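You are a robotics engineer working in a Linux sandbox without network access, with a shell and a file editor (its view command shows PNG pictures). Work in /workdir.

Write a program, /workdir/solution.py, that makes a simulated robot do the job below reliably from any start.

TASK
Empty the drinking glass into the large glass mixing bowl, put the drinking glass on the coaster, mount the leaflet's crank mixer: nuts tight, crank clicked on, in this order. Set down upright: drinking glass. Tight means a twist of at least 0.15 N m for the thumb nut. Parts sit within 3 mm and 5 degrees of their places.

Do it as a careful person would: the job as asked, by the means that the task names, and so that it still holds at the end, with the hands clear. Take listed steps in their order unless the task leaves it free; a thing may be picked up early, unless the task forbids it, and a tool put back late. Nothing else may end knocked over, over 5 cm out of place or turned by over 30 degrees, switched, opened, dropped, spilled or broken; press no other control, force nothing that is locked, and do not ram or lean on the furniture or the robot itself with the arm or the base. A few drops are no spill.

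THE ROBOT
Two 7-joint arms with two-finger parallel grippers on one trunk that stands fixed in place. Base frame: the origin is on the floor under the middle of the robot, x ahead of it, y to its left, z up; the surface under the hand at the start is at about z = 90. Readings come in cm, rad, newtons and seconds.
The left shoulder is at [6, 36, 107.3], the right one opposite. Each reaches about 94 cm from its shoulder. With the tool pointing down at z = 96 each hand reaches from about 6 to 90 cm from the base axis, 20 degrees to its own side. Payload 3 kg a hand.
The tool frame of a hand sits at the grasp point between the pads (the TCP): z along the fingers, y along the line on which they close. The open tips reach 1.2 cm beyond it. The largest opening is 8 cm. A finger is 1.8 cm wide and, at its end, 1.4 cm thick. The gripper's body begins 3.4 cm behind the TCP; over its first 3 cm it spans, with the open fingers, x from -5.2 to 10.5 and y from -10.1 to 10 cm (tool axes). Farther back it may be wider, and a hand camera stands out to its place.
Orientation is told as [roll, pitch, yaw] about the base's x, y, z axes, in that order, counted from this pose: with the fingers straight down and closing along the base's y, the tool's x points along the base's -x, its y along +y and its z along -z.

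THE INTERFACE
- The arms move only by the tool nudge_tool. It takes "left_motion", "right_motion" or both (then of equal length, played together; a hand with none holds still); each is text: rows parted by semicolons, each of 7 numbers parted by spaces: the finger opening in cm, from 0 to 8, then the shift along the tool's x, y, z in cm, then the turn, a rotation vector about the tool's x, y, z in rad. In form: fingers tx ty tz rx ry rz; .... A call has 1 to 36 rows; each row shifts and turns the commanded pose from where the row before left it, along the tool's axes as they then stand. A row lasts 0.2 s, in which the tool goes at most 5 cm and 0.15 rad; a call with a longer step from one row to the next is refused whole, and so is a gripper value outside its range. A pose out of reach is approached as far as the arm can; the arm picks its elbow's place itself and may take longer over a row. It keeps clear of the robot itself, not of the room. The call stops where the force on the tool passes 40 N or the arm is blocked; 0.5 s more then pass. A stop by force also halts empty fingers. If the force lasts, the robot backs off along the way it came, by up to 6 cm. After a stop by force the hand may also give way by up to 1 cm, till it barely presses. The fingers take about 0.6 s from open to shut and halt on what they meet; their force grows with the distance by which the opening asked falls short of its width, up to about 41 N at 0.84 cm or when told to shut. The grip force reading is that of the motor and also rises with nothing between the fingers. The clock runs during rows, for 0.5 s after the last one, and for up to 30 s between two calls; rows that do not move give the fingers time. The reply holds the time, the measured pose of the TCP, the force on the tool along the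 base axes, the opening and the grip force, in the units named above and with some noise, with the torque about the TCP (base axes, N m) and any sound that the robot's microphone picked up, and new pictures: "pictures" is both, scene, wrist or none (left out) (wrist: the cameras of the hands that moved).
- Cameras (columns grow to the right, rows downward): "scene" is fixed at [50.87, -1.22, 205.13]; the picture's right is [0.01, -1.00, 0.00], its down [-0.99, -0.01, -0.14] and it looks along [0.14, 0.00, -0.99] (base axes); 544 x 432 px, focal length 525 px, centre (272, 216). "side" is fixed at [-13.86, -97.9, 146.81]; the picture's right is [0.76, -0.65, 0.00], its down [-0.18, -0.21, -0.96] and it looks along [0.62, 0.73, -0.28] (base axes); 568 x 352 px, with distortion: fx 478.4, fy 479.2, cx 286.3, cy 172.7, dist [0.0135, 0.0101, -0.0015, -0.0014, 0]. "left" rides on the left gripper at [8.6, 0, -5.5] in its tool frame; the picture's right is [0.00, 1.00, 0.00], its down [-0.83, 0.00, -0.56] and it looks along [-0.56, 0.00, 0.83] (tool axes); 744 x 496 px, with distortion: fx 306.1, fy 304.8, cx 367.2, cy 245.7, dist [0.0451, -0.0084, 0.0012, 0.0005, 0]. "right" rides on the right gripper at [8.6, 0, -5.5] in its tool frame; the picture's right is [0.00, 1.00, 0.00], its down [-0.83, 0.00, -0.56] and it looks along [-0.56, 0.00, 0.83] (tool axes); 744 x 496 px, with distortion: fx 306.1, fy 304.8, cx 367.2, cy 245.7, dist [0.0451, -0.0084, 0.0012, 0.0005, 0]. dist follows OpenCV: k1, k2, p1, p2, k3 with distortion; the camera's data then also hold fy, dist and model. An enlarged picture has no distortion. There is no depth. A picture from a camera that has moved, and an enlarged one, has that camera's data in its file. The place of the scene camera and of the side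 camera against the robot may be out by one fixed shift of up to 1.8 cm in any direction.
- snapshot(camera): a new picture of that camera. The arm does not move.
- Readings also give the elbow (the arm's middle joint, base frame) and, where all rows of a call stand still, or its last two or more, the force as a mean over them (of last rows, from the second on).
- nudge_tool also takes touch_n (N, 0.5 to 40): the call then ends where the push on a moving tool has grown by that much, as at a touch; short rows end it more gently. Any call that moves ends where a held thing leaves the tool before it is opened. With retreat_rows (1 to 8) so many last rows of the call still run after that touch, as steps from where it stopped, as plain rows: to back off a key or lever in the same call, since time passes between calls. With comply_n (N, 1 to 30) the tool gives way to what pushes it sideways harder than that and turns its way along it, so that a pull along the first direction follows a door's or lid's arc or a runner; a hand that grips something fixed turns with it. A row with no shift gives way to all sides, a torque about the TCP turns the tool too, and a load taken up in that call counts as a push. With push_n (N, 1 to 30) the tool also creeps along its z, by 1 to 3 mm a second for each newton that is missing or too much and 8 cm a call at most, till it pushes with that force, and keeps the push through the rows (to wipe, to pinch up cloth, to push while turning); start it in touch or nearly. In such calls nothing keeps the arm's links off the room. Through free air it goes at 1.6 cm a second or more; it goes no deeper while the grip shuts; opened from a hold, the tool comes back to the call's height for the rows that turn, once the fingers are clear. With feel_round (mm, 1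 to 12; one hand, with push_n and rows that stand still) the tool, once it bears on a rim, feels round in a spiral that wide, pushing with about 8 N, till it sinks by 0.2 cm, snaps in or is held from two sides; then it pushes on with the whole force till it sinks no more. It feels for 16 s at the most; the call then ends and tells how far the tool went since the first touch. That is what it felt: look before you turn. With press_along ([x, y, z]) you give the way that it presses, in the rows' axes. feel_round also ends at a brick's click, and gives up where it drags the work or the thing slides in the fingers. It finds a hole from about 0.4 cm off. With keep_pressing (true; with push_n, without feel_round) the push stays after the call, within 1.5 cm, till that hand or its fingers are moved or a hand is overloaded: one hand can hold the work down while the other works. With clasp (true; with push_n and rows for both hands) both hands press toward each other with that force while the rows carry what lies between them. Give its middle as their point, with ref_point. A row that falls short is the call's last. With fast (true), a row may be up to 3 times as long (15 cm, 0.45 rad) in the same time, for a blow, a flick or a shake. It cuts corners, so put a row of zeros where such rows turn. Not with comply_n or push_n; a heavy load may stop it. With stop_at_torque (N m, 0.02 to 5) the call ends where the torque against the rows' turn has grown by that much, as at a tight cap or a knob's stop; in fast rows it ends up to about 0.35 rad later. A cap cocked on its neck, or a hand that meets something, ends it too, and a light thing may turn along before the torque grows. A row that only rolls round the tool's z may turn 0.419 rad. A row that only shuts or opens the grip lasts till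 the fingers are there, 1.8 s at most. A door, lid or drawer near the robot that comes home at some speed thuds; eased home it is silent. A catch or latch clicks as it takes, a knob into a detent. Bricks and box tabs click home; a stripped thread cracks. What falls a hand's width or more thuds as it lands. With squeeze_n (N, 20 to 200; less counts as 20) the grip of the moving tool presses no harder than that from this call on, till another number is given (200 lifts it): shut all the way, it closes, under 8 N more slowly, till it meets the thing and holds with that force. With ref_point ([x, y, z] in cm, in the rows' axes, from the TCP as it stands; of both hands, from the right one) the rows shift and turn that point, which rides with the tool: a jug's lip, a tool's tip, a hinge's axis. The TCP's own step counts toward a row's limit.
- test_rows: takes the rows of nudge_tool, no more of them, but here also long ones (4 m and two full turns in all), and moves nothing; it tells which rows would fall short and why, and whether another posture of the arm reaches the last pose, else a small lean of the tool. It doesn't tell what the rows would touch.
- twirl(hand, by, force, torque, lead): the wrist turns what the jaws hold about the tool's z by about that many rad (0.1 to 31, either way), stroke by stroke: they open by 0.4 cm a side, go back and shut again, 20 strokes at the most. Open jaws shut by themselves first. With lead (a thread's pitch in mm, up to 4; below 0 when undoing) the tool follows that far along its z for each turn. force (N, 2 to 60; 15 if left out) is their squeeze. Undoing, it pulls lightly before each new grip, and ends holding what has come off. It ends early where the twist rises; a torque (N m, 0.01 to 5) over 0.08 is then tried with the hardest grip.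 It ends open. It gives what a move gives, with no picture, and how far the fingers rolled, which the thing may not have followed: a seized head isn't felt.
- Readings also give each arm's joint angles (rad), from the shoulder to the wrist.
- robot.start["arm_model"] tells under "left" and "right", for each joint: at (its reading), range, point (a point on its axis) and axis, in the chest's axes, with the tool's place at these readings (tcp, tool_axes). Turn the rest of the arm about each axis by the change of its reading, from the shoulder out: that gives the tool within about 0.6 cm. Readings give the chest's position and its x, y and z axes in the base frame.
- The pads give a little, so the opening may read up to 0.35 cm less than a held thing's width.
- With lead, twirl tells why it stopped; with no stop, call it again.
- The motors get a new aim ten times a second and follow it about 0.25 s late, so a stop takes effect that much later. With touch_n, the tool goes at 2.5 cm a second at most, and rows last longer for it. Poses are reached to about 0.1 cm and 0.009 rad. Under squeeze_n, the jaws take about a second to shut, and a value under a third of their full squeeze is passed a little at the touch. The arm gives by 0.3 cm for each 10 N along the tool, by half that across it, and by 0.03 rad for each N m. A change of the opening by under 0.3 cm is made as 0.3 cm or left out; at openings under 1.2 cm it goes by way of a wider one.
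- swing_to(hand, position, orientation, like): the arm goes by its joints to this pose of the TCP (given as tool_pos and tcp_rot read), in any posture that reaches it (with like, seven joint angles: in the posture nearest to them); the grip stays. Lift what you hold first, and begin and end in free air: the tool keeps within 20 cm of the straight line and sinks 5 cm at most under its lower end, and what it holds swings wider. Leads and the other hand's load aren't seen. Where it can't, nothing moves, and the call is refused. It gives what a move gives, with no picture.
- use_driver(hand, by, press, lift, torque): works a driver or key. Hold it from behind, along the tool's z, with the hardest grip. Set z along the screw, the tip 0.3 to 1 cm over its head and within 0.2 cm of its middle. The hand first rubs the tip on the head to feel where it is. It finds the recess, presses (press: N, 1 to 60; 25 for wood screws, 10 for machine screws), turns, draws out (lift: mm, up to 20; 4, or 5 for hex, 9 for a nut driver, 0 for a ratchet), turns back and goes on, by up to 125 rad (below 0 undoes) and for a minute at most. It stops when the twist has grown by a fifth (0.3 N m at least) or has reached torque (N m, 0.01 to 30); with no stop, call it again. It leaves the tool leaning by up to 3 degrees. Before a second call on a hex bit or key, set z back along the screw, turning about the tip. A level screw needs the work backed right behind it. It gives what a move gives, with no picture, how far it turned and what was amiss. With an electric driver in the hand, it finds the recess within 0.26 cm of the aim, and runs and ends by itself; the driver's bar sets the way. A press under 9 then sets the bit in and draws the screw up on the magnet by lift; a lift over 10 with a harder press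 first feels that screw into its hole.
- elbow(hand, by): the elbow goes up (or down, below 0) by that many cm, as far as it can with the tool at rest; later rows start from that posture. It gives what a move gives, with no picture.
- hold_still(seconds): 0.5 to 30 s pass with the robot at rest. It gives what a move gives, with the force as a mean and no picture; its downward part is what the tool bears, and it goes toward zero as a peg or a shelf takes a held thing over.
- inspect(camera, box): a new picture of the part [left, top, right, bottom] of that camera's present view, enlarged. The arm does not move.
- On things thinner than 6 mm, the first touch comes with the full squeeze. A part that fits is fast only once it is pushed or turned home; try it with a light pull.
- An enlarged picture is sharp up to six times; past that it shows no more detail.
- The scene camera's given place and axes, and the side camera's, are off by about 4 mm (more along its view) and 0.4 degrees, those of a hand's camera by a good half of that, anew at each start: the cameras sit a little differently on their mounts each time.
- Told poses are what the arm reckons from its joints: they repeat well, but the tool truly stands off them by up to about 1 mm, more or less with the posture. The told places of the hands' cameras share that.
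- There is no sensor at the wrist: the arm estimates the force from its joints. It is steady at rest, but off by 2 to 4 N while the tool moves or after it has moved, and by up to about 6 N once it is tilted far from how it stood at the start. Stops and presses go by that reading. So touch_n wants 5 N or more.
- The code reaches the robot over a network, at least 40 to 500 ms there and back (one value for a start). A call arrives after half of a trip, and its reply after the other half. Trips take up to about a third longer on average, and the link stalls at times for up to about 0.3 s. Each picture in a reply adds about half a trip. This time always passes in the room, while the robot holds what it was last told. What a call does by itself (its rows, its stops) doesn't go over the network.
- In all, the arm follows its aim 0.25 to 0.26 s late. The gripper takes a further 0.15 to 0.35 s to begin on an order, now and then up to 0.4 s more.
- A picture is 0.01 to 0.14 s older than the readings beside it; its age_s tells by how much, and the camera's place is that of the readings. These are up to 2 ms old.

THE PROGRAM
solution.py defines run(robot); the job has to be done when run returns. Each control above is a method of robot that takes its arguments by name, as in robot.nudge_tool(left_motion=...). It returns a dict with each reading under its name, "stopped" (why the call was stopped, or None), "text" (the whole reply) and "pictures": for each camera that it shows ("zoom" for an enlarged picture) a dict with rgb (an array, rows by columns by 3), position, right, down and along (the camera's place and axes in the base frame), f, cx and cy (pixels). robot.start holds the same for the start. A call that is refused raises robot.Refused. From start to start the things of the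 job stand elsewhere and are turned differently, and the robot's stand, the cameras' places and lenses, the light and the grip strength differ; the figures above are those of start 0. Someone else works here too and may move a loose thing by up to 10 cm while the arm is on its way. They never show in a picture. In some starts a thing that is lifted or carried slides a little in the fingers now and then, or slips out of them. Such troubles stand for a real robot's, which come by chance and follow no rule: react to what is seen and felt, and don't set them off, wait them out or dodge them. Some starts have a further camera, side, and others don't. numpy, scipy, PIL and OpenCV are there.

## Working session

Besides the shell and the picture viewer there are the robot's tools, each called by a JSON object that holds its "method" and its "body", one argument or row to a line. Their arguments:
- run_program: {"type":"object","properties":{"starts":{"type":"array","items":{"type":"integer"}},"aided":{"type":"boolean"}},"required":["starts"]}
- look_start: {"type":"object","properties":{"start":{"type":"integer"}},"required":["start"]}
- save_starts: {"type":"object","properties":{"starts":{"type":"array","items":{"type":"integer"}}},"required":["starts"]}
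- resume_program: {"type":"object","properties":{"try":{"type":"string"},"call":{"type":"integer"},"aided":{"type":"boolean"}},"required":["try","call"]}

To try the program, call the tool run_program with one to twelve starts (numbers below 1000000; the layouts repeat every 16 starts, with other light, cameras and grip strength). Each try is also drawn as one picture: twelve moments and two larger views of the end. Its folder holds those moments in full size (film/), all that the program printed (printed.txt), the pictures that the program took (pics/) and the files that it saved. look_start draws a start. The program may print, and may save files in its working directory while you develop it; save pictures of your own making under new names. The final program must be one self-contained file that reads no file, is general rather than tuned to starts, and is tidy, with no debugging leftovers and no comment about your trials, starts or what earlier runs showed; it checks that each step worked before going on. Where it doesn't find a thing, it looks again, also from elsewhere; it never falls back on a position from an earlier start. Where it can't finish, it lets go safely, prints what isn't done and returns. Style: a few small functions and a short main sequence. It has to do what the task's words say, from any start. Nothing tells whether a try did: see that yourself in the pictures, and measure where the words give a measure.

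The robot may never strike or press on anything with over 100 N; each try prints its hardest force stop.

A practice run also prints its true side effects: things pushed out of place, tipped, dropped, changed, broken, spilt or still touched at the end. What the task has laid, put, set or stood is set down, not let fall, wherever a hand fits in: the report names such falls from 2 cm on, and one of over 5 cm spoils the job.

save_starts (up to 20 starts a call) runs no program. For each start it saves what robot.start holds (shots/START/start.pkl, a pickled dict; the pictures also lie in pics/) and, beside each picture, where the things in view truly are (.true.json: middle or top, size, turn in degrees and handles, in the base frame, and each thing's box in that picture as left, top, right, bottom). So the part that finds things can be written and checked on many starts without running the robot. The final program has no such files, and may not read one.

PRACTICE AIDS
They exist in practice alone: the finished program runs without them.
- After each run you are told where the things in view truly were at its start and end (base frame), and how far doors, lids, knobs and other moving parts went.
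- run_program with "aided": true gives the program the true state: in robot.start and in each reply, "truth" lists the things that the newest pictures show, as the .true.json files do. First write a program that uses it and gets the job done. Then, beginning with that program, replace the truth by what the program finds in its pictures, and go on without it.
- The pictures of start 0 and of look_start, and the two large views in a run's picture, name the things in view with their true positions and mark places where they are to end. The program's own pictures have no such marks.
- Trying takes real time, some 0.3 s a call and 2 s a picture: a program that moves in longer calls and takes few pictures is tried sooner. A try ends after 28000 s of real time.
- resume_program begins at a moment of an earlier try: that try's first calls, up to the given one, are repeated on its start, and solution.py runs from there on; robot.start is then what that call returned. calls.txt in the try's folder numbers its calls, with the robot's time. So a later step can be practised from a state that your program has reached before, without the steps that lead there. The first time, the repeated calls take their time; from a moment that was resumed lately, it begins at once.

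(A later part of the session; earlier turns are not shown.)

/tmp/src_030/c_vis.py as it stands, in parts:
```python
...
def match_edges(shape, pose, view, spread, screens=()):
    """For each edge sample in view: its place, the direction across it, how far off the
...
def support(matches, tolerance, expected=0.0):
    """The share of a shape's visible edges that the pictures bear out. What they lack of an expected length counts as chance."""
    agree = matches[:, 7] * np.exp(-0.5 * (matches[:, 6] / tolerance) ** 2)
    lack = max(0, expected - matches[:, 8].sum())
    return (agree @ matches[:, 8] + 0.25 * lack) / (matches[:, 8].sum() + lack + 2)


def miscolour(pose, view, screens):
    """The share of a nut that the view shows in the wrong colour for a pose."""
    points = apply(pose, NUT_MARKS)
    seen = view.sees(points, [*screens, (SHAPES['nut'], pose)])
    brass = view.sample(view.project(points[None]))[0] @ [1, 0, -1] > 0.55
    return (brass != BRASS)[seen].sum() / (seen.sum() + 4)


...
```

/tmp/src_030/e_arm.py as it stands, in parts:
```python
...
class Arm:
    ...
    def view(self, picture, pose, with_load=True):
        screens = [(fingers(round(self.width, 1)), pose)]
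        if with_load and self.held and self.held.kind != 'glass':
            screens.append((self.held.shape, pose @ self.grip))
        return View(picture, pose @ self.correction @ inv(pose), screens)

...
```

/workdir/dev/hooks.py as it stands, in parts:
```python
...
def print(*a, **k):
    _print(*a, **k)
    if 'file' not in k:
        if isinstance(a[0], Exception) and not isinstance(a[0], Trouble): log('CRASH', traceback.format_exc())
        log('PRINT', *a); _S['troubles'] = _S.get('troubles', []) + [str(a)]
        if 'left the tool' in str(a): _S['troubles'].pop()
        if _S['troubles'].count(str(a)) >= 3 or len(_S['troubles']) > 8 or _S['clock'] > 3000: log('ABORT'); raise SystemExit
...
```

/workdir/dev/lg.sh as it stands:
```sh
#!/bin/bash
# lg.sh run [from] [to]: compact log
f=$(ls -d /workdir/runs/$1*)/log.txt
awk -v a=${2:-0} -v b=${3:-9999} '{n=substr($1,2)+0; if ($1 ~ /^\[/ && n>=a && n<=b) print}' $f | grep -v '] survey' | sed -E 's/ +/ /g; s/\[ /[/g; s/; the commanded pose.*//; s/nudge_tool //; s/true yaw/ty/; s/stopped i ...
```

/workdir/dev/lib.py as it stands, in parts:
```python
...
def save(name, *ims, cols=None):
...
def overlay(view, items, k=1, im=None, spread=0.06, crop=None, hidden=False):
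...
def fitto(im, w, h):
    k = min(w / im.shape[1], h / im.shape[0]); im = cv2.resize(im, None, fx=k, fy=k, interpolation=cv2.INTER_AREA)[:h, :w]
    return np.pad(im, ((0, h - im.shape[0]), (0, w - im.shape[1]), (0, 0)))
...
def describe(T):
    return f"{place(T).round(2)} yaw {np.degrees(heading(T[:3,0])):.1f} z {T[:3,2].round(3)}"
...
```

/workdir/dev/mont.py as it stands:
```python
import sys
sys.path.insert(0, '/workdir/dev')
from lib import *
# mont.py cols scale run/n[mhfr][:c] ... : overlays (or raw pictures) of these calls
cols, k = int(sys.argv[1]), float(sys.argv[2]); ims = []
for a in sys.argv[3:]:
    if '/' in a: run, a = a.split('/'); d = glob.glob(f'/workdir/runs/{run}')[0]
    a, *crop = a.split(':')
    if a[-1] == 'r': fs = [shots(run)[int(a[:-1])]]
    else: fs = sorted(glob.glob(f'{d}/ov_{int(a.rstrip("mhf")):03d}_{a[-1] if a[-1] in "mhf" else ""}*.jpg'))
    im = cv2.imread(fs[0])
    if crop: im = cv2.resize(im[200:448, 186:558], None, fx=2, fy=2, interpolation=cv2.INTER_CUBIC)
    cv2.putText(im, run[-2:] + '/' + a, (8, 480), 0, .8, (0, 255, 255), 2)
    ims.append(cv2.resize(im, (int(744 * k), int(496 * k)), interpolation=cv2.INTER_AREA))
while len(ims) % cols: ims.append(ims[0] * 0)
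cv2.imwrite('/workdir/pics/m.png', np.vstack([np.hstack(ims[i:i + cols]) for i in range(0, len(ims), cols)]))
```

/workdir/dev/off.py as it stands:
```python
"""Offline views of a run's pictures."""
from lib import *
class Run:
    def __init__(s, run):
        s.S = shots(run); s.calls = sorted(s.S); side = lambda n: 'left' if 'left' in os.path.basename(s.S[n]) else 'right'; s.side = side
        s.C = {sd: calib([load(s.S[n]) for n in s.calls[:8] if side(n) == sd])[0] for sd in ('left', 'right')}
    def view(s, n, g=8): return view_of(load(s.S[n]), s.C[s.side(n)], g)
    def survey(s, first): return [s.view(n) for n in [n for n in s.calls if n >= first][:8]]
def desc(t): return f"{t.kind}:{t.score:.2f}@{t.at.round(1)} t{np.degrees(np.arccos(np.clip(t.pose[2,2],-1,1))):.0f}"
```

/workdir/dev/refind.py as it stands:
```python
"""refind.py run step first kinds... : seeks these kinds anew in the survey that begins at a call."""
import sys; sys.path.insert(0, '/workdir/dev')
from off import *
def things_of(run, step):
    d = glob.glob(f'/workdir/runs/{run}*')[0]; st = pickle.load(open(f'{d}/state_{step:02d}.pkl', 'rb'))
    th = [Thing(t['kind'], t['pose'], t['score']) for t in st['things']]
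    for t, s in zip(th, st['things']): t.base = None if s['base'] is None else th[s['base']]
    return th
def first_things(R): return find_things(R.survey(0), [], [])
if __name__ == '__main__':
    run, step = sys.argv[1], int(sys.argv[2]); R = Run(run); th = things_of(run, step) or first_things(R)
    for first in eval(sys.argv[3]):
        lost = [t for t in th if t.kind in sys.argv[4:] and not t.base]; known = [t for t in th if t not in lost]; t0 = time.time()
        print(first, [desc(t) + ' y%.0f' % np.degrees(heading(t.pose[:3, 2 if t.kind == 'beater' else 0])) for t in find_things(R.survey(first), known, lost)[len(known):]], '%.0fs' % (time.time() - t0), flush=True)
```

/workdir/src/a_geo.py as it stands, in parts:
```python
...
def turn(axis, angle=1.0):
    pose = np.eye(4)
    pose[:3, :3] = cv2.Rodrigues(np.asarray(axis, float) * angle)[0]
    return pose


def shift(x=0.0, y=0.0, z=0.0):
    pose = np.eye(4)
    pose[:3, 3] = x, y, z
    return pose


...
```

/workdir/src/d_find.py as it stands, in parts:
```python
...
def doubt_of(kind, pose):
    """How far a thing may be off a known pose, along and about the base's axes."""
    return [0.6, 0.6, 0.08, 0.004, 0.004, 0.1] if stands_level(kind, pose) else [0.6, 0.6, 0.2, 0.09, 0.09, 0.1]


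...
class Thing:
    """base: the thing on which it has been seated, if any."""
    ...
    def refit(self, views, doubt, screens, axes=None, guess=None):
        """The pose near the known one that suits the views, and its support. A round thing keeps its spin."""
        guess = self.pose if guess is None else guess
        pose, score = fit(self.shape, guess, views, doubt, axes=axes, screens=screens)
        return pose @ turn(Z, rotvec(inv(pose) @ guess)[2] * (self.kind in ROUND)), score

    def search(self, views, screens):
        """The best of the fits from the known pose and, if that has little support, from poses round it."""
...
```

{"method": "run_program", "body": {
  "starts": [67,72,73,74,75,76,77,78,79],
  "aided": true
}}

```text
start 67: the program ran to its end; ended at 983 s after 487 calls; force stops 0; side effects: none; picture: runs/031_start67/film.png
truly, at the start (base frame, cm): drinking glass middle [78.6, -12.5, 95.4], turned -86.0 degrees; large glass mixing bowl middle [75.0, 5.0, 95.2], turned -90.0 degrees; coaster top [85.4, -27.7, 90.5], turned -102.0 degrees; mixer bridge middle [69.0, 36.5, 93.3], turned 0.0 degrees; beater middle [60.6, 1.3, 91.7], turned 19.0 degrees; beater middle [61.3, 17.1, 92.1], turned 39.0 degrees; gearbox middle [65.9, 26.0, 93.1], turned 0.0 degrees; thumb nut middle [58.0, -15.9, 91.6], turned -85.0 degrees; thumb nut middle [58.6, -22.8, 91.6], turned -85.0 degrees; crank middle [63.9, -18.1, 92.0], turned -75.0 degrees; crank board middle [61.8, -19.1, 90.8], turned -85.0 degrees
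truly, at the end (base frame, cm): drinking glass middle [78.6, -12.5, 95.4], turned -86.0 degrees; large glass mixing bowl middle [75.0, 5.0, 95.2], turned -90.0 degrees; coaster top [85.4, -27.7, 90.5], turned -102.0 degrees; mixer bridge middle [74.9, 4.9, 101.7], turned -89.0 degrees; beater middle [64.9, 2.8, 91.6], turned -154.0 degrees; beater middle [75.0, 2.8, 97.5], turned -134.0 degrees; gearbox middle [66.0, 26.0, 93.1], turned 0.0 degrees; thumb nut middle [58.0, -15.9, 91.6], turned -85.0 degrees; thumb nut middle [58.6, -22.8, 91.6], turned -85.0 degrees; crank middle [63.9, -18.1, 92.0], turned -75.0 degrees; crank board middle [61.8, -19.1, 90.8], turned -85.0 degrees; coaster middle [85.4, -27.7, 90.3], turned -102.0 degrees; mixer board middle [72.5, 31.0, 95.6], turned -90.0 degrees; glass flour bowl middle [69.0, -41.5, 94.5], turned -70.0 degrees
truly, parts that move: kitchen scale tare button slides from 0 (shut) to 2 (open) mm: -0 at the start, -0 to -0 on the way, -0 at the end
the left arm fell short: stopped in row 4 (left hand): the held thing left the tool; the commanded pose is now the measured one
the left arm fell short: the held thing left the tool
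the right arm fell short: the held thing left the tool
the right arm fell short: the held thing left the tool
the left arm fell short: stopped in row 29 (left hand): the held thing left the tool; the commanded pose is now the measured one
the beater had to be pushed free
the beater had to be pushed free
the beater had to be pushed free

start 72: the program ran to its end; ended at 251 s after 151 calls; force stops 0; side effects: none; picture: runs/031_start72/film.png
truly, at the start (base frame, cm): drinking glass middle [69.7, -13.8, 95.4], turned -85.0 degrees; large glass mixing bowl middle [65.0, 5.0, 95.2], turned -90.0 degrees; coaster top [71.2, -27.1, 90.5], turned -119.0 degrees; mixer bridge middle [59.0, 36.5, 93.3], turned 0.0 degrees; beater middle [68.9, 24.8, 97.4], turned -90.0 degrees; beater middle [79.2, 28.7, 92.1], turned -135.0 degrees; gearbox middle [49.2, 22.0, 93.1], turned 9.0 degrees; thumb nut middle [48.5, -15.4, 91.6], turned -86.0 degrees; thumb nut middle [49.0, -22.4, 91.6], turned -86.0 degrees; crank middle [55.8, -15.9, 92.0], turned 179.0 degrees; glass flour bowl middle [59.0, -41.5, 94.5], turned -70.0 degrees; crank board middle [52.3, -18.6, 90.8], turned -86.0 degrees
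truly, at the end (base frame, cm): drinking glass middle [69.7, -13.8, 95.4], turned -85.0 degrees; large glass mixing bowl middle [65.0, 5.0, 95.2], turned -90.0 degrees; coaster top [71.2, -27.1, 90.5], turned -119.0 degrees; mixer bridge middle [65.0, 5.1, 101.6], turned -90.0 degrees; beater middle [68.9, 24.8, 97.4], turned -90.0 degrees; beater middle [79.7, 29.3, 92.0], turned -132.0 degrees; gearbox middle [64.9, 5.2, 104.3], turned 91.0 degrees; thumb nut middle [64.9, 13.3, 103.8], turned -86.0 degrees; thumb nut middle [65.0, -3.1, 103.8], turned -86.0 degrees; crank middle [55.8, -15.9, 92.0], turned 179.0 degrees; glass flour bowl middle [59.0, -41.5, 94.5], turned -70.0 degrees; balloon whisk middle [62.8, 47.5, 92.2], turned 4.0 degrees; kitchen scale tare button middle [49.4, 67.5, 91.9], slid to -0.0 (shut 0.0, open 0.2)
truly, parts that move: kitchen scale tare button slides from 0 (shut) to 2 (open) mm: -0 at the start, -0 to -0 on the way, -0 at the end

start 73: the program ran to its end; ended at 736 s after 361 calls; force stops 0; side effects: none; picture: runs/031_start73/film.png
truly, at the start (base frame, cm): drinking glass middle [65.9, -14.3, 95.4], turned -91.0 degrees; large glass mixing bowl middle [65.0, 5.0, 95.2], turned -90.0 degrees; coaster top [69.6, -28.4, 90.5], turned -101.0 degrees; mixer bridge middle [59.0, 36.5, 93.3], turned 0.0 degrees; beater middle [68.0, 27.9, 97.1], turned 123.0 degrees; beater middle [77.7, 29.6, 92.1], turned 110.0 degrees; gearbox middle [52.4, 23.3, 93.1], turned 180.0 degrees; thumb nut middle [48.6, -15.2, 91.6], turned -94.0 degrees; thumb nut middle [43.9, -37.1, 90.8], turned -169.0 degrees; crank middle [54.8, -19.2, 93.1], turned -94.0 degrees
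truly, at the end (base frame, cm): drinking glass middle [65.9, -14.3, 95.4], turned -91.0 degrees; large glass mixing bowl middle [65.0, 5.0, 95.2], turned -90.0 degrees; coaster top [69.6, -28.4, 90.5], turned -101.0 degrees; mixer bridge middle [65.0, 5.0, 101.7], turned 90.0 degrees; beater middle [100.1, 26.4, 91.7], turned 136.0 degrees; beater middle [65.1, 2.9, 97.5], turned 0.0 degrees; gearbox middle [52.4, 23.3, 93.1], turned -180.0 degrees; thumb nut middle [48.6, -15.2, 91.6], turned -94.0 degrees; thumb nut middle [43.9, -37.1, 90.8], turned -169.0 degrees; crank middle [54.8, -19.2, 93.1], turned -94.0 degrees; glass flour bowl middle [59.0, -41.5, 94.5], turned -70.0 degrees; balloon whisk middle [62.8, 47.5, 92.2], turned 4.0 degrees; kitchen scale tare button middle [49.4, 67.5, 91.9], slid to -0.0 (shut 0.0, open 0.2)
truly, parts that move: kitchen scale tare button slides from 0 (shut) to 2 (open) mm: -0 at the start, -0 to -0 on the way, -0 at the end
the left arm fell short: the held thing left the tool
the beater is not where it was
the left arm fell short: the held thing left the tool
the left arm fell short: the held thing left the tool
the beater is not to be seen
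no hand can get at the beater
no hand can get at the beater
no hand can get at the beater

start 74: the program ran to its end; ended at 239 s after 153 calls; force stops 0; side effects: none; picture: runs/031_start74/film.png
truly, at the start (base frame, cm): drinking glass middle [73.8, -13.8, 95.4], turned -97.0 degrees; large glass mixing bowl middle [70.0, 5.0, 95.2], turned -90.0 degrees; coaster top [80.2, -28.1, 90.5], turned -109.0 degrees; mixer bridge middle [64.0, 36.5, 93.3], turned 0.0 degrees; beater middle [80.2, 21.5, 92.1], turned 0.0 degrees; beater middle [81.4, 30.0, 92.4], turned -113.0 degrees; gearbox middle [60.9, 26.0, 93.1], turned 0.0 degrees; thumb nut middle [53.7, -16.0, 91.6], turned -90.0 degrees; thumb nut middle [53.7, -23.0, 91.6], turned -90.0 degrees; crank middle [62.6, -17.9, 92.0], turned 116.0 degrees; mixer board middle [67.5, 31.0, 95.6], turned -90.0 degrees; balloon whisk middle [67.8, 47.5, 92.2], turned 4.0 degrees
truly, at the end (base frame, cm): drinking glass middle [73.8, -13.8, 95.4], turned -97.0 degrees; large glass mixing bowl middle [70.0, 5.0, 95.2], turned -90.0 degrees; coaster top [80.2, -28.1, 90.5], turned -109.0 degrees; mixer bridge middle [69.9, 5.0, 101.6], turned -91.0 degrees; beater middle [80.2, 21.5, 92.1], turned 0.0 degrees; beater middle [82.0, 31.2, 92.4], turned -113.0 degrees; gearbox middle [69.9, 5.1, 104.3], turned 90.0 degrees; thumb nut middle [69.8, -3.2, 103.8], turned -90.0 degrees; thumb nut middle [70.0, 13.2, 103.8], turned -91.0 degrees; crank middle [62.6, -17.9, 92.0], turned 116.0 degrees; glass flour bowl middle [64.0, -41.5, 94.5], turned -70.0 degrees; balloon whisk middle [67.8, 47.5, 92.2], turned 4.0 degrees
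truly, parts that move: kitchen scale tare button slides from 0 (shut) to 2 (open) mm: -0 at the start, -0 to -0 on the way, -0 at the end

start 75: the program ran to its end; ended at 741 s after 412 calls; force stops 0; side effects: none; picture: runs/031_start75/film.png
truly, at the start (base frame, cm): drinking glass middle [76.5, -18.3, 95.4], turned -99.0 degrees; large glass mixing bowl middle [70.0, 0.0, 95.2], turned -90.0 degrees; coaster top [75.0, -31.7, 90.5], turned -94.0 degrees; mixer bridge middle [66.2, 31.3, 93.3], turned 0.0 degrees; beater middle [76.1, 19.6, 97.4], turned -90.0 degrees; beater middle [87.6, 30.4, 92.0], turned 22.0 degrees; gearbox middle [63.1, 20.8, 93.1], turned 0.0 degrees; thumb nut middle [53.9, -20.6, 91.6], turned -91.0 degrees; thumb nut middle [53.7, -27.6, 91.6], turned -91.0 degrees; crank middle [59.8, -25.4, 92.0], turned 65.0 degrees; mixer board middle [69.7, 25.8, 95.6], turned -90.0 degrees; crank board middle [57.3, -24.2, 90.8], turned -91.0 degrees; balloon whisk middle [67.8, 42.5, 92.2], turned 4.0 degrees
truly, at the end (base frame, cm): drinking glass middle [76.5, -18.3, 95.4], turned -99.0 degrees; large glass mixing bowl middle [70.0, 0.0, 95.2], turned -90.0 degrees; coaster top [75.0, -31.7, 90.5], turned -94.0 degrees; mixer bridge middle [70.1, -0.1, 101.6], turned -90.0 degrees; beater middle [70.0, 2.1, 97.5], turned -93.0 degrees; beater middle [70.1, -2.2, 97.5], turned -105.0 degrees; gearbox middle [70.1, -0.1, 104.3], turned -90.0 degrees; thumb nut middle [53.9, -20.6, 91.6], turned -91.0 degrees; thumb nut middle [53.7, -27.6, 91.6], turned -91.0 degrees; crank middle [59.8, -25.4, 92.0], turned 65.0 degrees; kitchen scale tare button middle [54.4, 62.5, 91.9], slid to -0.0 (shut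 0.0, open 0.2); glass flour bowl middle [64.0, -46.5, 94.5], turned -70.0 degrees; balloon whisk middle [67.8, 42.5, 92.2], turned 4.0 degrees
truly, parts that move: kitchen scale tare button slides from 0 (shut) to 2 (open) mm: -0 at the start, -0 to -0 on the way, -0 at the end
the left arm fell short: the held thing left the tool
the left arm fell short: the held thing left the tool
there is no way to lift the beater
the left arm fell short: stopped in row 4 (left hand): the held thing left the tool; the commanded pose is now the measured one
the left arm fell short: the held thing left the tool

start 76: the program ran to its end; ended at 398 s after 201 calls; force stops 0; side effects: none; picture: runs/031_start76/film.png
truly, at the start (base frame, cm): drinking glass middle [69.5, -13.2, 95.4], turned 164.0 degrees; large glass mixing bowl middle [65.0, 5.0, 95.2], turned -90.0 degrees; coaster top [69.0, -29.1, 90.5], turned -107.0 degrees; mixer bridge middle [59.0, 36.5, 93.3], turned 0.0 degrees; beater middle [68.9, 24.8, 97.4], turned -90.0 degrees; beater middle [75.7, 24.8, 97.4], turned -90.0 degrees; gearbox middle [56.0, 22.7, 93.1], turned -162.0 degrees; thumb nut middle [48.7, -16.0, 91.6], turned -90.0 degrees; thumb nut middle [47.4, -24.4, 91.6], turned 55.0 degrees; crank middle [54.7, -20.6, 92.0], turned 174.0 degrees; mixer board middle [62.5, 31.0, 95.6], turned -90.0 degrees
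truly, at the end (base frame, cm): drinking glass middle [69.5, -13.2, 95.4], turned 164.0 degrees; large glass mixing bowl middle [65.0, 5.0, 95.2], turned -90.0 degrees; coaster top [69.0, -29.1, 90.5], turned -107.0 degrees; mixer bridge middle [64.8, 4.9, 101.6], turned 90.0 degrees; beater middle [64.7, 2.6, 97.5], turned -89.0 degrees; beater middle [64.8, 7.0, 97.5], turned -90.0 degrees; gearbox middle [64.8, 5.0, 104.3], turned -90.0 degrees; thumb nut middle [48.7, -16.0, 91.6], turned -90.0 degrees; thumb nut middle [47.4, -24.4, 91.6], turned 55.0 degrees; crank middle [54.7, -20.6, 92.0], turned 174.0 degrees; glass flour bowl middle [59.0, -41.5, 94.5], turned -70.0 degrees; balloon whisk middle [62.8, 47.5, 92.2], turned 4.0 degrees
truly, parts that move: kitchen scale tare button slides from 0 (shut) to 2 (open) mm: -0 at the start, -0 to -0 on the way, -0 at the end
the left arm fell short: the held thing left the tool

start 77: the program ran to its end; ended at 245 s after 155 calls; force stops 0; side effects: none; picture: runs/031_start77/film.png
truly, at the start (base frame, cm): drinking glass middle [70.7, -19.3, 95.4], turned -91.0 degrees; large glass mixing bowl middle [50.3, 0.1, 95.2], turned -86.0 degrees; coaster top [70.4, -31.5, 90.5], turned -117.0 degrees; mixer bridge middle [51.9, 23.6, 92.9], turned 11.0 degrees; beater middle [74.3, 17.8, 92.4], turned -159.0 degrees; beater middle [69.5, 33.0, 92.4], turned 114.0 degrees; gearbox middle [72.1, -2.7, 92.3], turned -54.0 degrees; thumb nut middle [49.8, -19.9, 91.6], turned -91.0 degrees; thumb nut middle [49.7, -26.9, 91.6], turned -91.0 degrees; crank middle [56.2, -23.5, 93.1], turned -91.0 degrees; glass flour bowl middle [59.0, -46.5, 94.5], turned -70.0 degrees; crank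 board middle [53.2, -23.4, 90.8], turned -91.0 degrees; coaster middle [70.4, -31.5, 90.3], turned -117.0 degrees
truly, at the end (base frame, cm): drinking glass middle [70.7, -19.3, 95.4], turned -91.0 degrees; large glass mixing bowl middle [50.3, 0.1, 95.2], turned -86.0 degrees; coaster top [70.4, -31.5, 90.5], turned -117.0 degrees; mixer bridge middle [50.4, 0.1, 101.6], turned 90.0 degrees; beater middle [74.4, 17.8, 92.4], turned -159.0 degrees; beater middle [69.5, 33.0, 92.4], turned 114.0 degrees; gearbox middle [50.3, 0.0, 104.3], turned -90.0 degrees; thumb nut middle [50.4, 8.3, 103.8], turned -92.0 degrees; thumb nut middle [50.5, -8.1, 103.8], turned -91.0 degrees; crank middle [56.3, -23.6, 93.1], turned -91.0 degrees; glass flour bowl middle [59.0, -46.5, 94.5], turned -70.0 degrees; balloon whisk middle [62.8, 42.5, 92.2], turned 4.0 degrees; tablespoon middle [59.0, 51.0, 90.9], turned -2.0 degrees; crank board middle [53.3, -23.5, 90.8], turned -91.0 degrees
truly, parts that move: kitchen scale tare button slides from 0 (shut) to 2 (open) mm: -0 at the start, -0 to -0 on the way, -0 at the end

start 78: the program ran to its end; ended at 564 s after 383 calls; force stops 0; side effects: mx nut1 is still touched; picture: runs/031_start78/film.png
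truly, at the start (base frame, cm): drinking glass middle [76.9, -12.6, 95.4], turned -94.0 degrees; large glass mixing bowl middle [65.0, 5.0, 95.2], turned -90.0 degrees; coaster top [75.5, -24.5, 90.5], turned -106.0 degrees; mixer bridge middle [59.0, 36.5, 93.3], turned 0.0 degrees; beater middle [68.9, 24.8, 97.4], turned -90.0 degrees; beater middle [75.7, 24.8, 97.4], turned -90.0 degrees; gearbox middle [55.9, 26.0, 93.1], turned 0.0 degrees; thumb nut middle [49.9, -17.6, 91.6], turned 10.0 degrees; thumb nut middle [56.4, -21.3, 91.6], turned -24.0 degrees; crank middle [57.1, -14.6, 91.9], turned -163.0 degrees
truly, at the end (base frame, cm): 
truly, parts that move: kitchen scale tare button slides from 0 (shut) to 2 (open) mm: -0 at the start, -0 to -0 on the way, -0 at the end
the held thing left the tool
the held thing left the tool
the fingers have no good hold on the nut
the fingers have no good hold on the nut
the nut is not to be seen
the nut cannot be taken as planned
the fingers have no good hold on the nut

start 79: the program ran to its end; ended at 229 s after 163 calls; force stops 0; side effects: none; picture: runs/031_start79/film.png
truly, at the start (base frame, cm): drinking glass middle [68.5, -18.2, 95.4], turned -86.0 degrees; large glass mixing bowl middle [65.0, 0.0, 95.2], turned -90.0 degrees; coaster top [70.0, -33.1, 90.5], turned -64.0 degrees; mixer bridge middle [59.0, 31.5, 93.3], turned 0.0 degrees; beater middle [79.1, 28.9, 92.0], turned 47.0 degrees; beater middle [47.0, 9.9, 91.6], turned -40.0 degrees; gearbox middle [55.9, 21.0, 93.1], turned 0.0 degrees; thumb nut middle [48.1, -21.0, 91.6], turned -86.0 degrees; thumb nut middle [50.7, -25.1, 91.6], turned 110.0 degrees; crank middle [54.9, -24.0, 93.1],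 turned -86.0 degrees; glass flour bowl middle [59.0, -46.5, 94.5], turned -70.0 degrees; crank board middle [51.9, -24.2, 90.8], turned -86.0 degrees; mixer board middle [62.5, 26.0, 95.6], turned -90.0 degrees; coaster middle [70.0, -33.1, 90.3], turned -64.0 degrees
truly, at the end (base frame, cm): drinking glass middle [68.5, -18.2, 95.4], turned -86.0 degrees; large glass mixing bowl middle [65.0, 0.0, 95.2], turned -90.0 degrees; coaster top [70.0, -33.1, 90.5], turned -64.0 degrees; mixer bridge middle [65.0, 0.1, 101.6], turned -90.0 degrees; beater middle [79.1, 28.9, 92.0], turned 47.0 degrees; beater middle [47.0, 9.9, 91.6], turned -40.0 degrees; gearbox middle [65.0, 0.0, 104.3], turned 90.0 degrees; thumb nut middle [65.0, 8.3, 103.8], turned -85.0 degrees; thumb nut middle [65.1, -8.1, 103.8], turned 109.0 degrees; crank middle [54.9, -24.0, 93.1], turned -86.0 degrees; glass flour bowl middle [59.0, -46.5, 94.5], turned -70.0 degrees; balloon whisk middle [62.8, 42.5, 92.2], turned 4.0 degrees; kitchen scale tare button middle [49.4, 62.5, 91.9], slid to -0.0 (shut 0.0, open 0.2); crank board middle [51.9, -24.2, 90.8], turned -86.0 degrees; tablespoon middle [59.0, 51.0, 90.9], turned -2.0 degrees
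truly, parts that move: kitchen scale tare button slides from 0 (shut) to 2 (open) mm: -0 at the start, -0 to -0 on the way, -0 at the end
```

```bash
cd /workdir; for s in 67 72 73 74 75 76 77 78 79; do echo == $s; grep "INJECT\|PRINT\|VARIANT\|ASIDE\|SETDOWN\|TUMBLE\|lower .* table\|left the tool.*\]$\|end clock" runs/031_start$s/log.txt | grep -v "TROUBLE" | cut -c1-130; done
```

```text
== 67
[0] VARIANT [2, 3, 4, 5, 6] {'bridge': 1, 'beater': 2, 'gearbox': 1} /workdir/runs/031_start67
[47]     nudge_tool left {} [68.99, 36.51, 98.76] F [-0.8, -0.7, -1.5] op 3.42 ['stopped in row 4 (left hand): the held thing left
[47] PRINT the left arm fell short: stopped in row 4 (left hand): the held thing left the tool; the commanded pose is now the meas
[97] INJECT bridge at [ 71.83  22.04 104.94]
[98] PRINT the left arm fell short: the held thing left the tool
[175] lower beater on table [51.33 -2.68 92.41] lean 20 yaw -60
[201] INJECT beater at [ 48.86  -6.45 109.62]
[202] PRINT the right arm fell short: the held thing left the tool
[251] INJECT beater at [43.93 -2.92 99.43]
[252] PRINT the right arm fell short: the held thing left the tool
[300]     nudge_tool left {} [58.16, -4.22, 117.7] F [-1.3, -0.2, -1.1] op 0.0 ['heard: thud', 'stopped in row 29 (left hand): the
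[300] PRINT the left arm fell short: stopped in row 29 (left hand): the held thing left the tool; the commanded pose is now the me
[349] lower beater on table [51.4   8.65 92.52] lean 12 yaw 60
[402] PRINT the beater had to be pushed free
[446] PRINT the beater had to be pushed free
[487] PRINT the beater had to be pushed free
[487] end clock 982.4 real 1105
== 72
[0] VARIANT [2, 6, 7, 9] {'tbridge': 1, 'tnut': 2} /workdir/runs/031_start72
[48] NO TUMBLE bridge
[104] NO TUMBLE nut
[134] NO TUMBLE nut
[151] end clock 251.4 real 378
== 73
[0] VARIANT [2, 3, 4, 5, 6] {'bridge': 1, 'beater': 2, 'gearbox': 1} /workdir/runs/031_start73
[50] INJECT bridge at [ 56.18  32.8  108.32]
[51] PRINT the left arm fell short: the held thing left the tool
[117] PRINT the beater is not where it was
[164] INJECT beater at [ 45.05  10.24 107.97]
[165] PRINT the left arm fell short: the held thing left the tool
[239] INJECT beater at [79.13 35.82 98.11]
[240] PRINT the left arm fell short: the held thing left the tool
[270] PRINT the beater is not to be seen
[303] PRINT no hand can get at the beater
[332] PRINT no hand can get at the beater
[361] PRINT no hand can get at the beater
[361] end clock 736.0 real 826
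== 74
[0] VARIANT [2, 6, 7, 9] {'tnut': 2, 'tgearbox': 1} /workdir/runs/031_start74
[74] NO TUMBLE gearbox
[104] NO TUMBLE nut
[134] NO TUMBLE nut
[153] end clock 239.3 real 361
== 75
[0] VARIANT [2, 3, 4, 5, 6] {'bridge': 1, 'beater': 2, 'gearbox': 1} /workdir/runs/031_start75
[48] INJECT bridge at [ 69.9    0.14 106.95]
[49] PRINT the left arm fell short: the held thing left the tool
[122] INJECT beater at [ 76.14  19.48 108.04]
[123] PRINT the left arm fell short: the held thing left the tool
[199] PRINT there is no way to lift the beater
[248] lower beater on table [44.79 15.06 92.56] lean 34 yaw 121
[271]     nudge_tool left {} [45.78, 13.24, 98.73] F [-1.0, 0.6, -1.9] op 0.0 ['stopped in row 4 (left hand): the held thing left 
[271] PRINT the left arm fell short: stopped in row 4 (left hand): the held thing left the tool; the commanded pose is now the mea
[315] INJECT beater at [ 45.78  20.69 109.48]
[316] PRINT the left arm fell short: the held thing left the tool
[412] end clock 740.7 real 948
== 76
[0] VARIANT [2, 3, 4, 5, 6] {'bridge': 1, 'beater': 2, 'gearbox': 1} /workdir/runs/031_start76
[73] INJECT beater at [ 69.07  24.75 108.15]
[74] PRINT the left arm fell short: the held thing left the tool
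[201] end clock 397.7 real 590
== 77
[0] VARIANT [2, 6, 7, 9] {'tbridge': 1, 'tnut': 2} /workdir/runs/031_start77
[48] NO TUMBLE bridge
[106] NO TUMBLE nut
[136] NO TUMBLE nut
[155] end clock 245.4 real 387
== 78
[0] VARIANT [2, 6, 7, 9] {'tbridge': 1, 'tnut': 2} /workdir/runs/031_start78
[48] NO TUMBLE bridge
[108] TUMBLE nut at [ 36.95 -13.11  95.48] tilt 83.03587489025982
[112] PRINT the held thing left the tool
[160] TUMBLE nut at [39.84 -4.   96.89] tilt 83.2091600551441
[164] PRINT the held thing left the tool
[211] PRINT the fingers have no good hold on the nut
[260] PRINT the fingers have no good hold on the nut
[290] PRINT the nut is not to be seen
[337] PRINT the nut cannot be taken as planned
[383] PRINT the fingers have no good hold on the nut
[383] end clock 563.9 real 705
== 79
[0] VARIANT [2, 6, 7, 9] {'tbridge': 1, 'tnut': 2} /workdir/runs/031_start79
[46] NO TUMBLE bridge
[102] NO TUMBLE nut
[132] NO TUMBLE nut
[163] end clock 228.5 real 381
```

```bash
cd /workdir; W=190 dev/lg.sh 031_start78 | sed -n '/TUMBLE/,$p' | grep -v "^.[0-9]*. survey" | head -120
```

```text
[48] NO TUMBLE bridge
[50] lower bridge on bowl [64.86 5.22 101.43] lean 0 yaw -90
[52] held bridge [0.43, 0.75, 0.78] 0.78 slid 0.47 w 4.78 at [64.87 5.13 104.12] yaw -90.3 tilt 0.2 ERR [0.07 -0.07 -0.08] ty -90.0 tilt 0
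[52] meas bowl [0.26] n1 moved 0.00 at [64.89 5.15 95.15] yaw 0.0 tilt 0.0 ERR [-0.11 0.15 -0.05] ty -90.0 tilt 0
[54] held bridge [0.77, 0.77, 0.78] 0.78 slid 0.03 w 4.78 at [64.86 5.11 104.66] yaw -90.3 tilt 0.4 ERR [0.06 -0.09 -0.04] ty -90.0 tilt 0
[54] meas bowl [0.26] n2 moved 0.00 at [64.89 5.15 95.15] yaw 0.0 tilt 0.0 ERR [-0.11 0.15 -0.05] ty -90.0 tilt 0
[58] left [64.82, 5.15, 101.9] F [2.0, -2.5, -2.3] op 4.78 ["r 21: TOUCH
[59] held bridge [0.79, 0.79, 0.79] 0.79 slid 0.02 w 4.78 at [64.88 5.02 101.66] yaw -89.9 tilt 0.3 ERR [0.08 -0.08 -0.04] ty -90.0 tilt 0
[59] lowered True off [-0.02 -0.13 0.01] dist 0.15 q [0.49 0.39 -0.01 1.67 0.01 1.08 -1.09]
[62] meas bridge [0.77] n1 moved 0.15 at [64.93 5.02 101.65] yaw -90.0 tilt 0.0 ERR [0.13 -0.08 -0.05] ty -90.0 tilt 0
[62] put done
[62] ==== step 1 mount gearbox clock 101.9 real 240
[65] planned in 0 s
[65] approach gearbox left w 4 use 2 [56.03 26.2 92.9 ] lean 0 yaw -0 None
[68] meas gearbox [0.69] n1 moved 0.15 at [55.98 26.07 93.15] yaw 0.0 tilt 0.0 ERR [0.08 0.07 0.05] ty 0.0 tilt 0
[71] meas gearbox [0.69] n2 moved 0.04 at [55.98 26.07 93.15] yaw -0.0 tilt 0.0 ERR [0.08 0.07 0.05] ty 0.0 tilt 0
[72] at [55.98 26.04 92.88] lean 0 yaw 0 q [0.19 0.1 0.01 2.35 0. 0.69 0.2 ]
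[74] meas gearbox [0.64] n1 moved 0.04 at [55.96 26.06 93.15] yaw -0.1 tilt 0.0 ERR [0.06 0.06 -0.05] ty 0.0 tilt 0
[74] closed 4.04 39.1
[76] held gearbox [0.65, 0.65, 0.65] 0.65 slid 0.02 w 4.04 at [55.98 26.03 98.8 ] yaw -0.1 tilt 0.1 ERR [0.08 0.03 0. ] ty 0.0 tilt 0
[78] lower gearbox on bridge [64.87 5.13 104.12] lean 0 yaw -89
[80] held gearbox [0.65, 0.66, 0.67] 0.67 slid 0.02 w 4.04 at [68.37 5.12 107.53] yaw -90.0 tilt 0.3 ERR [0.07 -0.08 0.03] ty -90.0 tilt 0
[82] held gearbox [0.62, 0.64, 0.67] 0.67 slid 0.03 w 4.04 at [61.42 5.21 107.65] yaw -89.9 tilt 0.4 ERR [0.02 0.01 0.05] ty -90.0 tilt 0
[84] held gearbox [0.57, 0.64, 0.66] 0.66 slid 0.10 w 4.04 at [64.87 5.12 107.75] yaw -89.9 tilt 0.2 ERR [0.07 -0.08 0.05] ty -90.0 tilt 0
[84] meas bridge [0.79] n3 moved 0.16 at [64.95 5.02 101.65] yaw -89.9 tilt 0.0 ERR [0.15 -0.08 -0.05] ty -90.0 tilt 0
[88] left [64.94, 5.07, 104.03] F [-0.8, -0.7, 1.4] op 4.04 ["r 23: TOUCH
[89] held gearbox [0.61, 0.64, 0.62] 0.64 slid 0.08 w 4.04 at [64.97 5.03 104.32] yaw -89.9 tilt 0.3 ERR [0.07 -0.07 0.02] ty -90.0 tilt 0
[89] lowered True off [0.01 0.01 -0.06] dist 0.09 q [0.3 0.39 0.21 1.62 -0.08 1.15 -1.03]
[92] meas gearbox [0.68] n1 moved 0.10 at [64.99 5.04 104.38] yaw -89.7 tilt 0.0 ERR [0.09 -0.06 0.08] ty -90.0 tilt 0
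[92] put done
[92] ==== step 2 mount nut clock 142.1 real 287
[95] planned in 1 s
[95] approach nut right w 2.65 use 2 [49.99 -17.57 92.25] lean 0 yaw 50 None
[98] meas nut [0.69] n1 moved 0.01 at [49.99 -17.56 91.6 ] yaw 0.3 tilt 0.0 ERR [0.09 0.04 0. ] ty 10.0 tilt 0
[101] meas nut [0.7] n2 moved 0.01 at [49.99 -17.56 91.6 ] yaw 0.3 tilt 0.0 ERR [0.09 0.04 0. ] ty 10.0 tilt 0
[102] at [49.93 -17.6 92.31] lean 0 yaw 50 q [0.52 0.03 -0.13 2.46 0.01 0.65 -0.49]
[104] meas nut [0.57, 0.57, 0.57, 0.25, 0.27, 0.57, 0.57, 0.57, -0.09, 0.18, 0.09, 0.23, 0.28, 0.34, 0.26, 0.27, 0.25, 0.32, 0.21, 0.02, 0.26, 0.41, 0.28, 0.04, 0.35] n1 moved 0.07 at [50.04
[104] closed 2.56 39.2
[106] held nut [0.68, 0.7, 0.7] 0.7 slid 0.01 w 2.56 at [50.09 -17.46 97.31] yaw 0.3 tilt 0.3 ERR [0.19 0.04 0.01] ty 9.0 tilt 0
[108] TUMBLE nut at [36.95 -13.11 95.48] tilt 83.03587489025982
[112] PRINT the held thing left the tool
[112] LETGO
[146] planned in 0 s
[146] approach nut right w 2.65 use 2 [56.52 -21.31 92.25] lean 0 yaw -30 None
[149] meas nut [0.75] n1 moved 0.08 at [56.45 -21.34 91.6 ] yaw -0.2 tilt 0.0 ERR [0.05 -0.04 0. ] ty -24.0 tilt 0
[152] meas nut [0.78] n2 moved 0.06 at [56.46 -21.36 91.6 ] yaw -0.2 tilt 0.0 ERR [0.06 -0.06 0. ] ty -24.0 tilt 0
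[153] at [56.46 -21.35 92.17] lean 0 yaw -30 q [0.48 0.16 -0.2 2.3 0.04 0.69 0.78]
[155] meas nut [0.69] n1 moved 0.03 at [56.43 -21.36 91.6 ] yaw -0.2 tilt 0.0 ERR [0.03 0.04 -0. ] ty -24.0 tilt 1
[155] closed 2.6 39.0
[157] held nut [0.76, 0.76, 0.76] 0.76 slid 0.01 w 2.6 at [56.4 -21.35 97.51] yaw -0.2 tilt 0.0 ERR [-0. 0.05 0.01] ty -24.0 tilt 1
[160] TUMBLE nut at [39.84 -4. 96.89] tilt 83.2091600551441
[164] PRINT the held thing left the tool
[164] LETGO
[202] planned in 4 s
[202] approach nut left w 2.65 use 1 [36.76 -15.4 91.7 ] lean 25 yaw -31 None
[205] meas nut [0.49, 0.56, 0.5, 0.49, 0.49, 0.49, 0.55, 0.12, 0.18, -0.17, 0.19, -0.06, -0.03, 0.28, -0.21, 0.24, -0.14, -0.21, 0.17, 0.41, 0.31, 0.16, -0.2, -0.09, 0.52] n1 moved 0.10 at [
[208] meas nut [0.46, 0.47, 0.46, 0.46, 0.46, 0.45, 0.47, 0.12, 0.2, -0.1, 0.27, 0.04, 0.14, 0.27, -0.16, 0.29, 0.08, -0.19, 0.29, 0.33, 0.31, 0.18, -0.04, -0.02, 0.46] n2 moved 0.08 at [37.
[209] at [36.73 -15.39 91.67] lean 26 yaw -30 q [0.41 0.34 0.61 2.21 -1.08 0.42 1.37]
[211] meas nut [0.17, 0.16, -0.06, 0.17, 0.2, -0.08, 0.12, 0.44, 0.3, 0.07, 0.29, 0.26, 0.26, 0.24, 0.14, 0.29, 0.15, 0.13, 0.27, 0.34, 0.31, 0.19, 0.13, 0.15, 0.17] n1 moved 3.01 at [37.06 
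[211] TROUBLE in close the fingers have no good hold on the nut [0.17, 0.16, -0.06, 0.17, 0.2, -0.08, 0.12, 0.44, 0.3, 0.07, 0.29, 0.26, 0.26, 0.24, 0.14, 0.29, 0.15, 0.13, 0.27, 0.34, 0.31,
[211] PRINT the fingers have no good hold on the nut
[211] LETGO
[251] planned in 2 s
[251] approach nut left w 2.65 use 1 [36.04 -5.85 91.66] lean 26 yaw -30 None
[254] meas nut [0.46, 0.49, 0.45, 0.45, 0.45, 0.46, 0.46, 0.26, 0.18, -0.16, 0.25, 0.0, 0.07, 0.29, -0.15, 0.24, 0.04, -0.19, 0.18, 0.31, 0.24, 0.14, -0.16, -0.06, 0.46] n1 moved 0.06 at [36
[257] meas nut [0.48, 0.48, 0.48, 0.45, 0.43, 0.45, 0.48, 0.23, 0.22, -0.15, 0.3, 0.08, 0.21, 0.27, 0.04, 0.27, -0.13, -0.18, 0.31, 0.35, 0.3, 0.19, 0.07, -0.09, 0.48] n2 moved 0.03 at [36.4
[258] at [36.03 -5.83 91.73] lean 26 yaw -30 q [-0.06 0.16 0.93 2.48 -1.17 0.29 1.41]
[260] meas nut [0.11, 0.1, -0.03, 0.18, 0.16, -0.07, 0.1, 0.45, 0.3, 0.06, 0.3, 0.18, 0.25, 0.27, 0.15, 0.3, 0.19, 0.2, 0.28, 0.35, 0.36, 0.22, 0.18, -0.1, 0.12] n1 moved 3.15 at [36.62 -6.1
[260] TROUBLE in close the fingers have no good hold on the nut [0.11, 0.1, -0.03, 0.18, 0.16, -0.07, 0.1, 0.45, 0.3, 0.06, 0.3, 0.18, 0.25, 0.27, 0.15, 0.3, 0.19, 0.2, 0.28, 0.35, 0.36, 0.2
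[260] PRINT the fingers have no good hold on the nut
[260] LETGO
[290] PRINT the nut is not to be seen
[290] LETGO
[323] swing right
[334] planned in 5 s
[334] approach nut left w 2.65 use 1 [36.04 -5.97 91.68] lean 25 yaw 1 None
[337] meas nut [0.4, 0.41, 0.39, 0.4, 0.37, 0.4, 0.42, 0.38, 0.22, 0.08, 0.15, 0.2, 0.17, 0.27, 0.23, 0.11, -0.19, 0.12, -0.15, 0.22, 0.46, 0.21, -0.23, 0.11, 0.42] n1 moved 3.46 at [36.05 -
[337] TROUBLE in approach the nut cannot be taken as planned [0.4, 0.41, 0.39, 0.4, 0.37, 0.4, 0.42, 0.38, 0.22, 0.08, 0.15, 0.2, 0.17, 0.27, 0.23, 0.11, -0.19, 0.12, -0.15, 0.22, 0.46, 0.21
[337] PRINT the nut cannot be taken as planned
[337] LETGO
[374] planned in 4 s
[374] approach nut left w 2.65 use 1 [36.19 -6.33 91.69] lean 25 yaw 59 None
[377] meas nut [0.58, 0.58, 0.58, 0.58, 0.58, 0.57, 0.57, -0.14, -0.19, 0.23, 0.15, 0.25, 0.24, 0.02, -0.04, 0.28, -0.23, -0.06, -0.21, -0.18, 0.19, 0.43, 0.29, 0.16, 0.58] n1 moved 0.08 at 
[380] meas nut [0.51, 0.53, 0.52, 0.53, 0.51, 0.51, 0.51, 0.08, 0.01, 0.26, 0.18, 0.03, 0.26, 0.18, 0.16, 0.27, -0.1, -0.03, -0.12, -0.14, 0.26, 0.32, 0.32, 0.16, 0.51] n2 moved 0.03 at [36.
[381] at [36.12 -6.36 91.76] lean 26 yaw 60 q [-0.87 -0.78 1.85 2.14 0.4 1.03 1.78]
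[383] meas nut [0.14, -0.19, -0.02, 0.11, 0.16, 0.14, -0.16, 0.32, 0.08, 0.23, 0.22, 0.05, 0.27, 0.07, 0.3, 0.23, 0.19, -0.03, 0.14, 0.11, 0.31, 0.26, 0.37, 0.31, 0.14] n1 moved 3.13 at [36.
[383] TROUBLE in close the fingers have no good hold on the nut [0.14, -0.19, -0.02, 0.11, 0.16, 0.14, -0.16, 0.32, 0.08, 0.23, 0.22, 0.05, 0.27, 0.07, 0.3, 0.23, 0.19, -0.03, 0.14, 0.11, 0.
[383] PRINT the fingers have no good hold on the nut
[383] ABORT
[383] end clock 563.9 real 705
```

```bash
cd /workdir; python dev/mont.py 3 0.62 031_start78/205m:c 208r:c 211r:c 254m:c 257r:c 260r:c 377m:c 380r:c 383r:c; grep "^.\(205\|208\|211\|254\|257\|260\|337\|377\|380\|383\). *meas nut" runs/031_start78/log.txt | sed 's/\[[^]]*\] n/ n/2' | sed 's/meas nut \[.*\] n/meas n/' | cut -c1-170; grep "^\[21[0-2]\|^\[38[1-3]" runs/031_start78/log.txt | grep nudge | cut -c1-200
```

```text
[205]   meas n1 moved 0.10 at [ 37.16 -15.59  90.78] yaw 179.9 tilt 179.5 ERR [ 0.16  0.01 -0.02] true yaw 130.0 tilt 180
[208]   meas n2 moved 0.08 at [ 37.1  -15.58  90.83] yaw 179.9 tilt 179.9 ERR [0.1  0.02 0.03] true yaw 130.0 tilt 180
[211]   meas n1 moved 3.01 at [ 37.06 -15.65  90.82] yaw -0.0 tilt 0.0 ERR [ 0.06 -0.05  0.02] true yaw 131.0 tilt 180
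[254]   meas n1 moved 0.06 at [36.45 -6.07 90.82] yaw -179.9 tilt 179.5
[257]   meas n2 moved 0.03 at [36.44 -6.09 90.82] yaw -179.9 tilt 179.5
[260]   meas n1 moved 3.15 at [36.62 -6.16 90.85] yaw -0.0 tilt 0.0
[337]   meas n1 moved 3.46 at [36.05 -5.95 91.22] yaw -0.2 tilt 91.9
[377]   meas n1 moved 0.08 at [36.32 -5.93 90.82] yaw 180.0 tilt 179.3
[380]   meas n2 moved 0.03 at [36.32 -5.94 90.84] yaw 180.0 tilt 179.6
[383]   meas n1 moved 3.13 at [36.13 -6.24 91.32] yaw 89.8 tilt 90.3
```

View /workdir/pics/m.png

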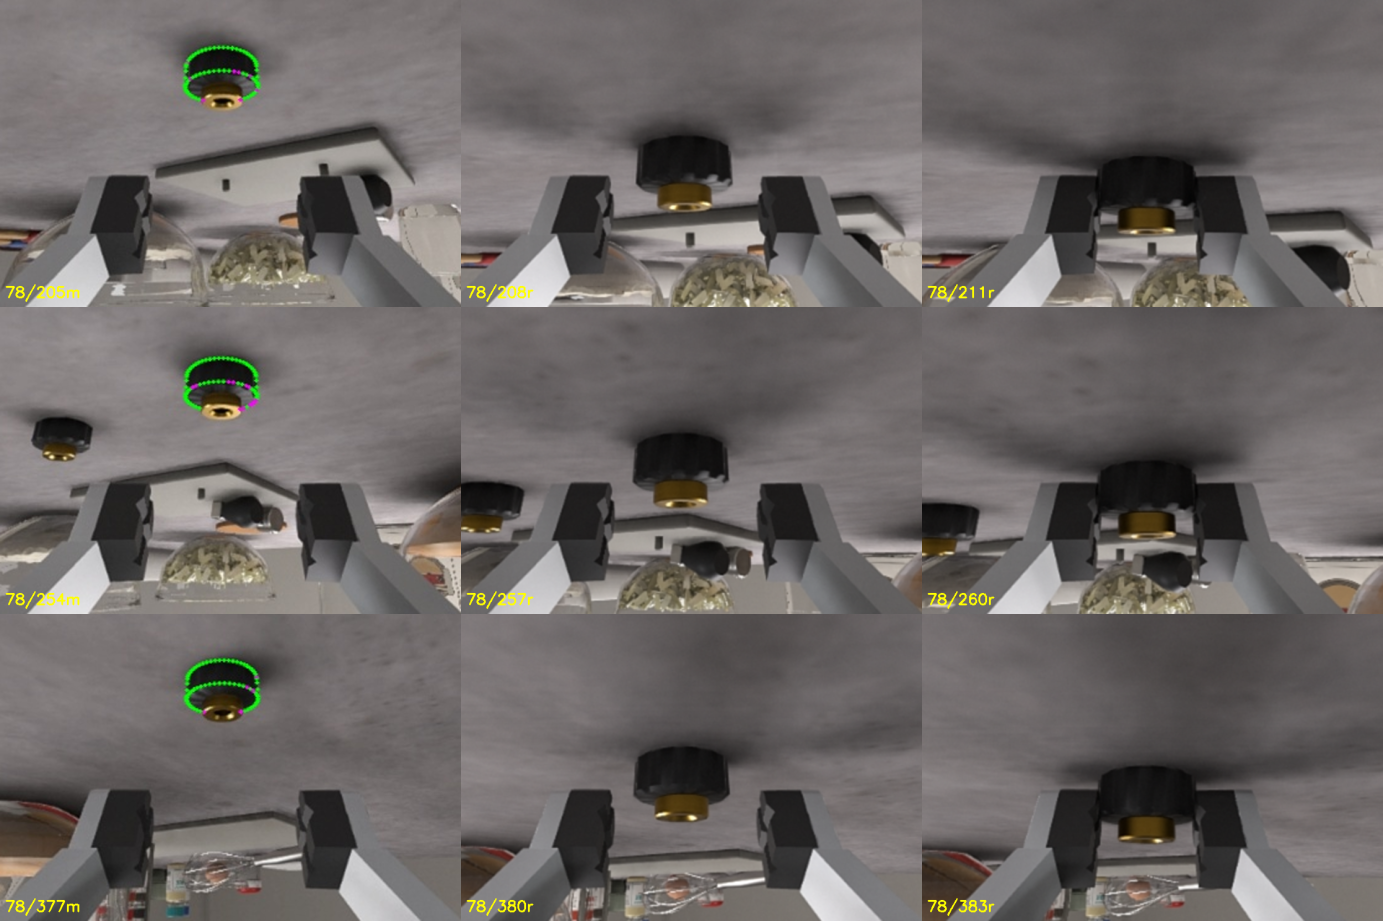

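```bash
cd /workdir; cat > /tmp/n1.py <<'E'
import sys; sys.path.insert(0, '/workdir/dev')
from refind import *
R = Run('031_start78'); ims=[]
for n, g, at in ((205,3.95,(37.16,-15.59)),(208,3.95,(37.1,-15.58)),(211,2.6,(37.06,-15.62)),(260,2.6,(36.5,-6.12)),(337,3.95,(36.2,-6.0)),(383,2.6,(36.3,-6.0))):
    v = R.view(n, g); t = Thing('nut', shift(*at, 91.6) @ turn(X, pi))
    p, s = t.refit([v], doubt_of('nut', t.pose), [])
    m = match_edges(t.shape, p, v, .06)
    p2, s2 = t.search([v], [])
    print(n, describe(p), '%.2f' % s, 'support %.2f len %.1f' % (support(m, .08), m[:, 8].sum()), 'wrong %.2f' % miscolour(p, v, []), '| search', p2[2,2].round(2), '%.2f' % s2)
    ims.append(fitto(overlay(v, [(t.shape, p)], 3, crop=70), 440, 330))
save('m', *ims, cols=3)
E
OMP_NUM_THREADS=1 python /tmp/n1.py
```

```text
205 [ 37.09 -15.64  91.6 ] yaw 0.0 z [ 0.001 -0.003 -1.   ] 0.52 support 0.63 len 9.5 wrong 0.31 | search -1.0 0.52
208 [ 37.06 -15.65  91.63] yaw 0.0 z [ 0.005 -0.009 -1.   ] 0.31 support 0.58 len 8.6 wrong 0.47 | search -1.0 0.31
211 [ 37.03 -15.64  91.63] yaw 0.0 z [ 0.002 -0.011 -1.   ] 0.17 support 0.46 len 6.1 wrong 0.50 | search 1.0 0.44
260 [36.55 -6.16 91.62] yaw 0.0 z [-0.002  0.012 -1.   ] 0.12 support 0.42 len 6.1 wrong 0.50 | search 0.73 0.35
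337 [36.39 -6.03 91.65] yaw 0.0 z [-0.009  0.002 -1.   ] 0.39 support 0.57 len 9.4 wrong 0.38 | search -0.03 0.45
383 [36.31 -5.96 91.67] yaw -0.0 z [ 0.007  0.022 -1.   ] 0.14 support 0.44 len 6.1 wrong 0.50 | search -0.01 0.37
```

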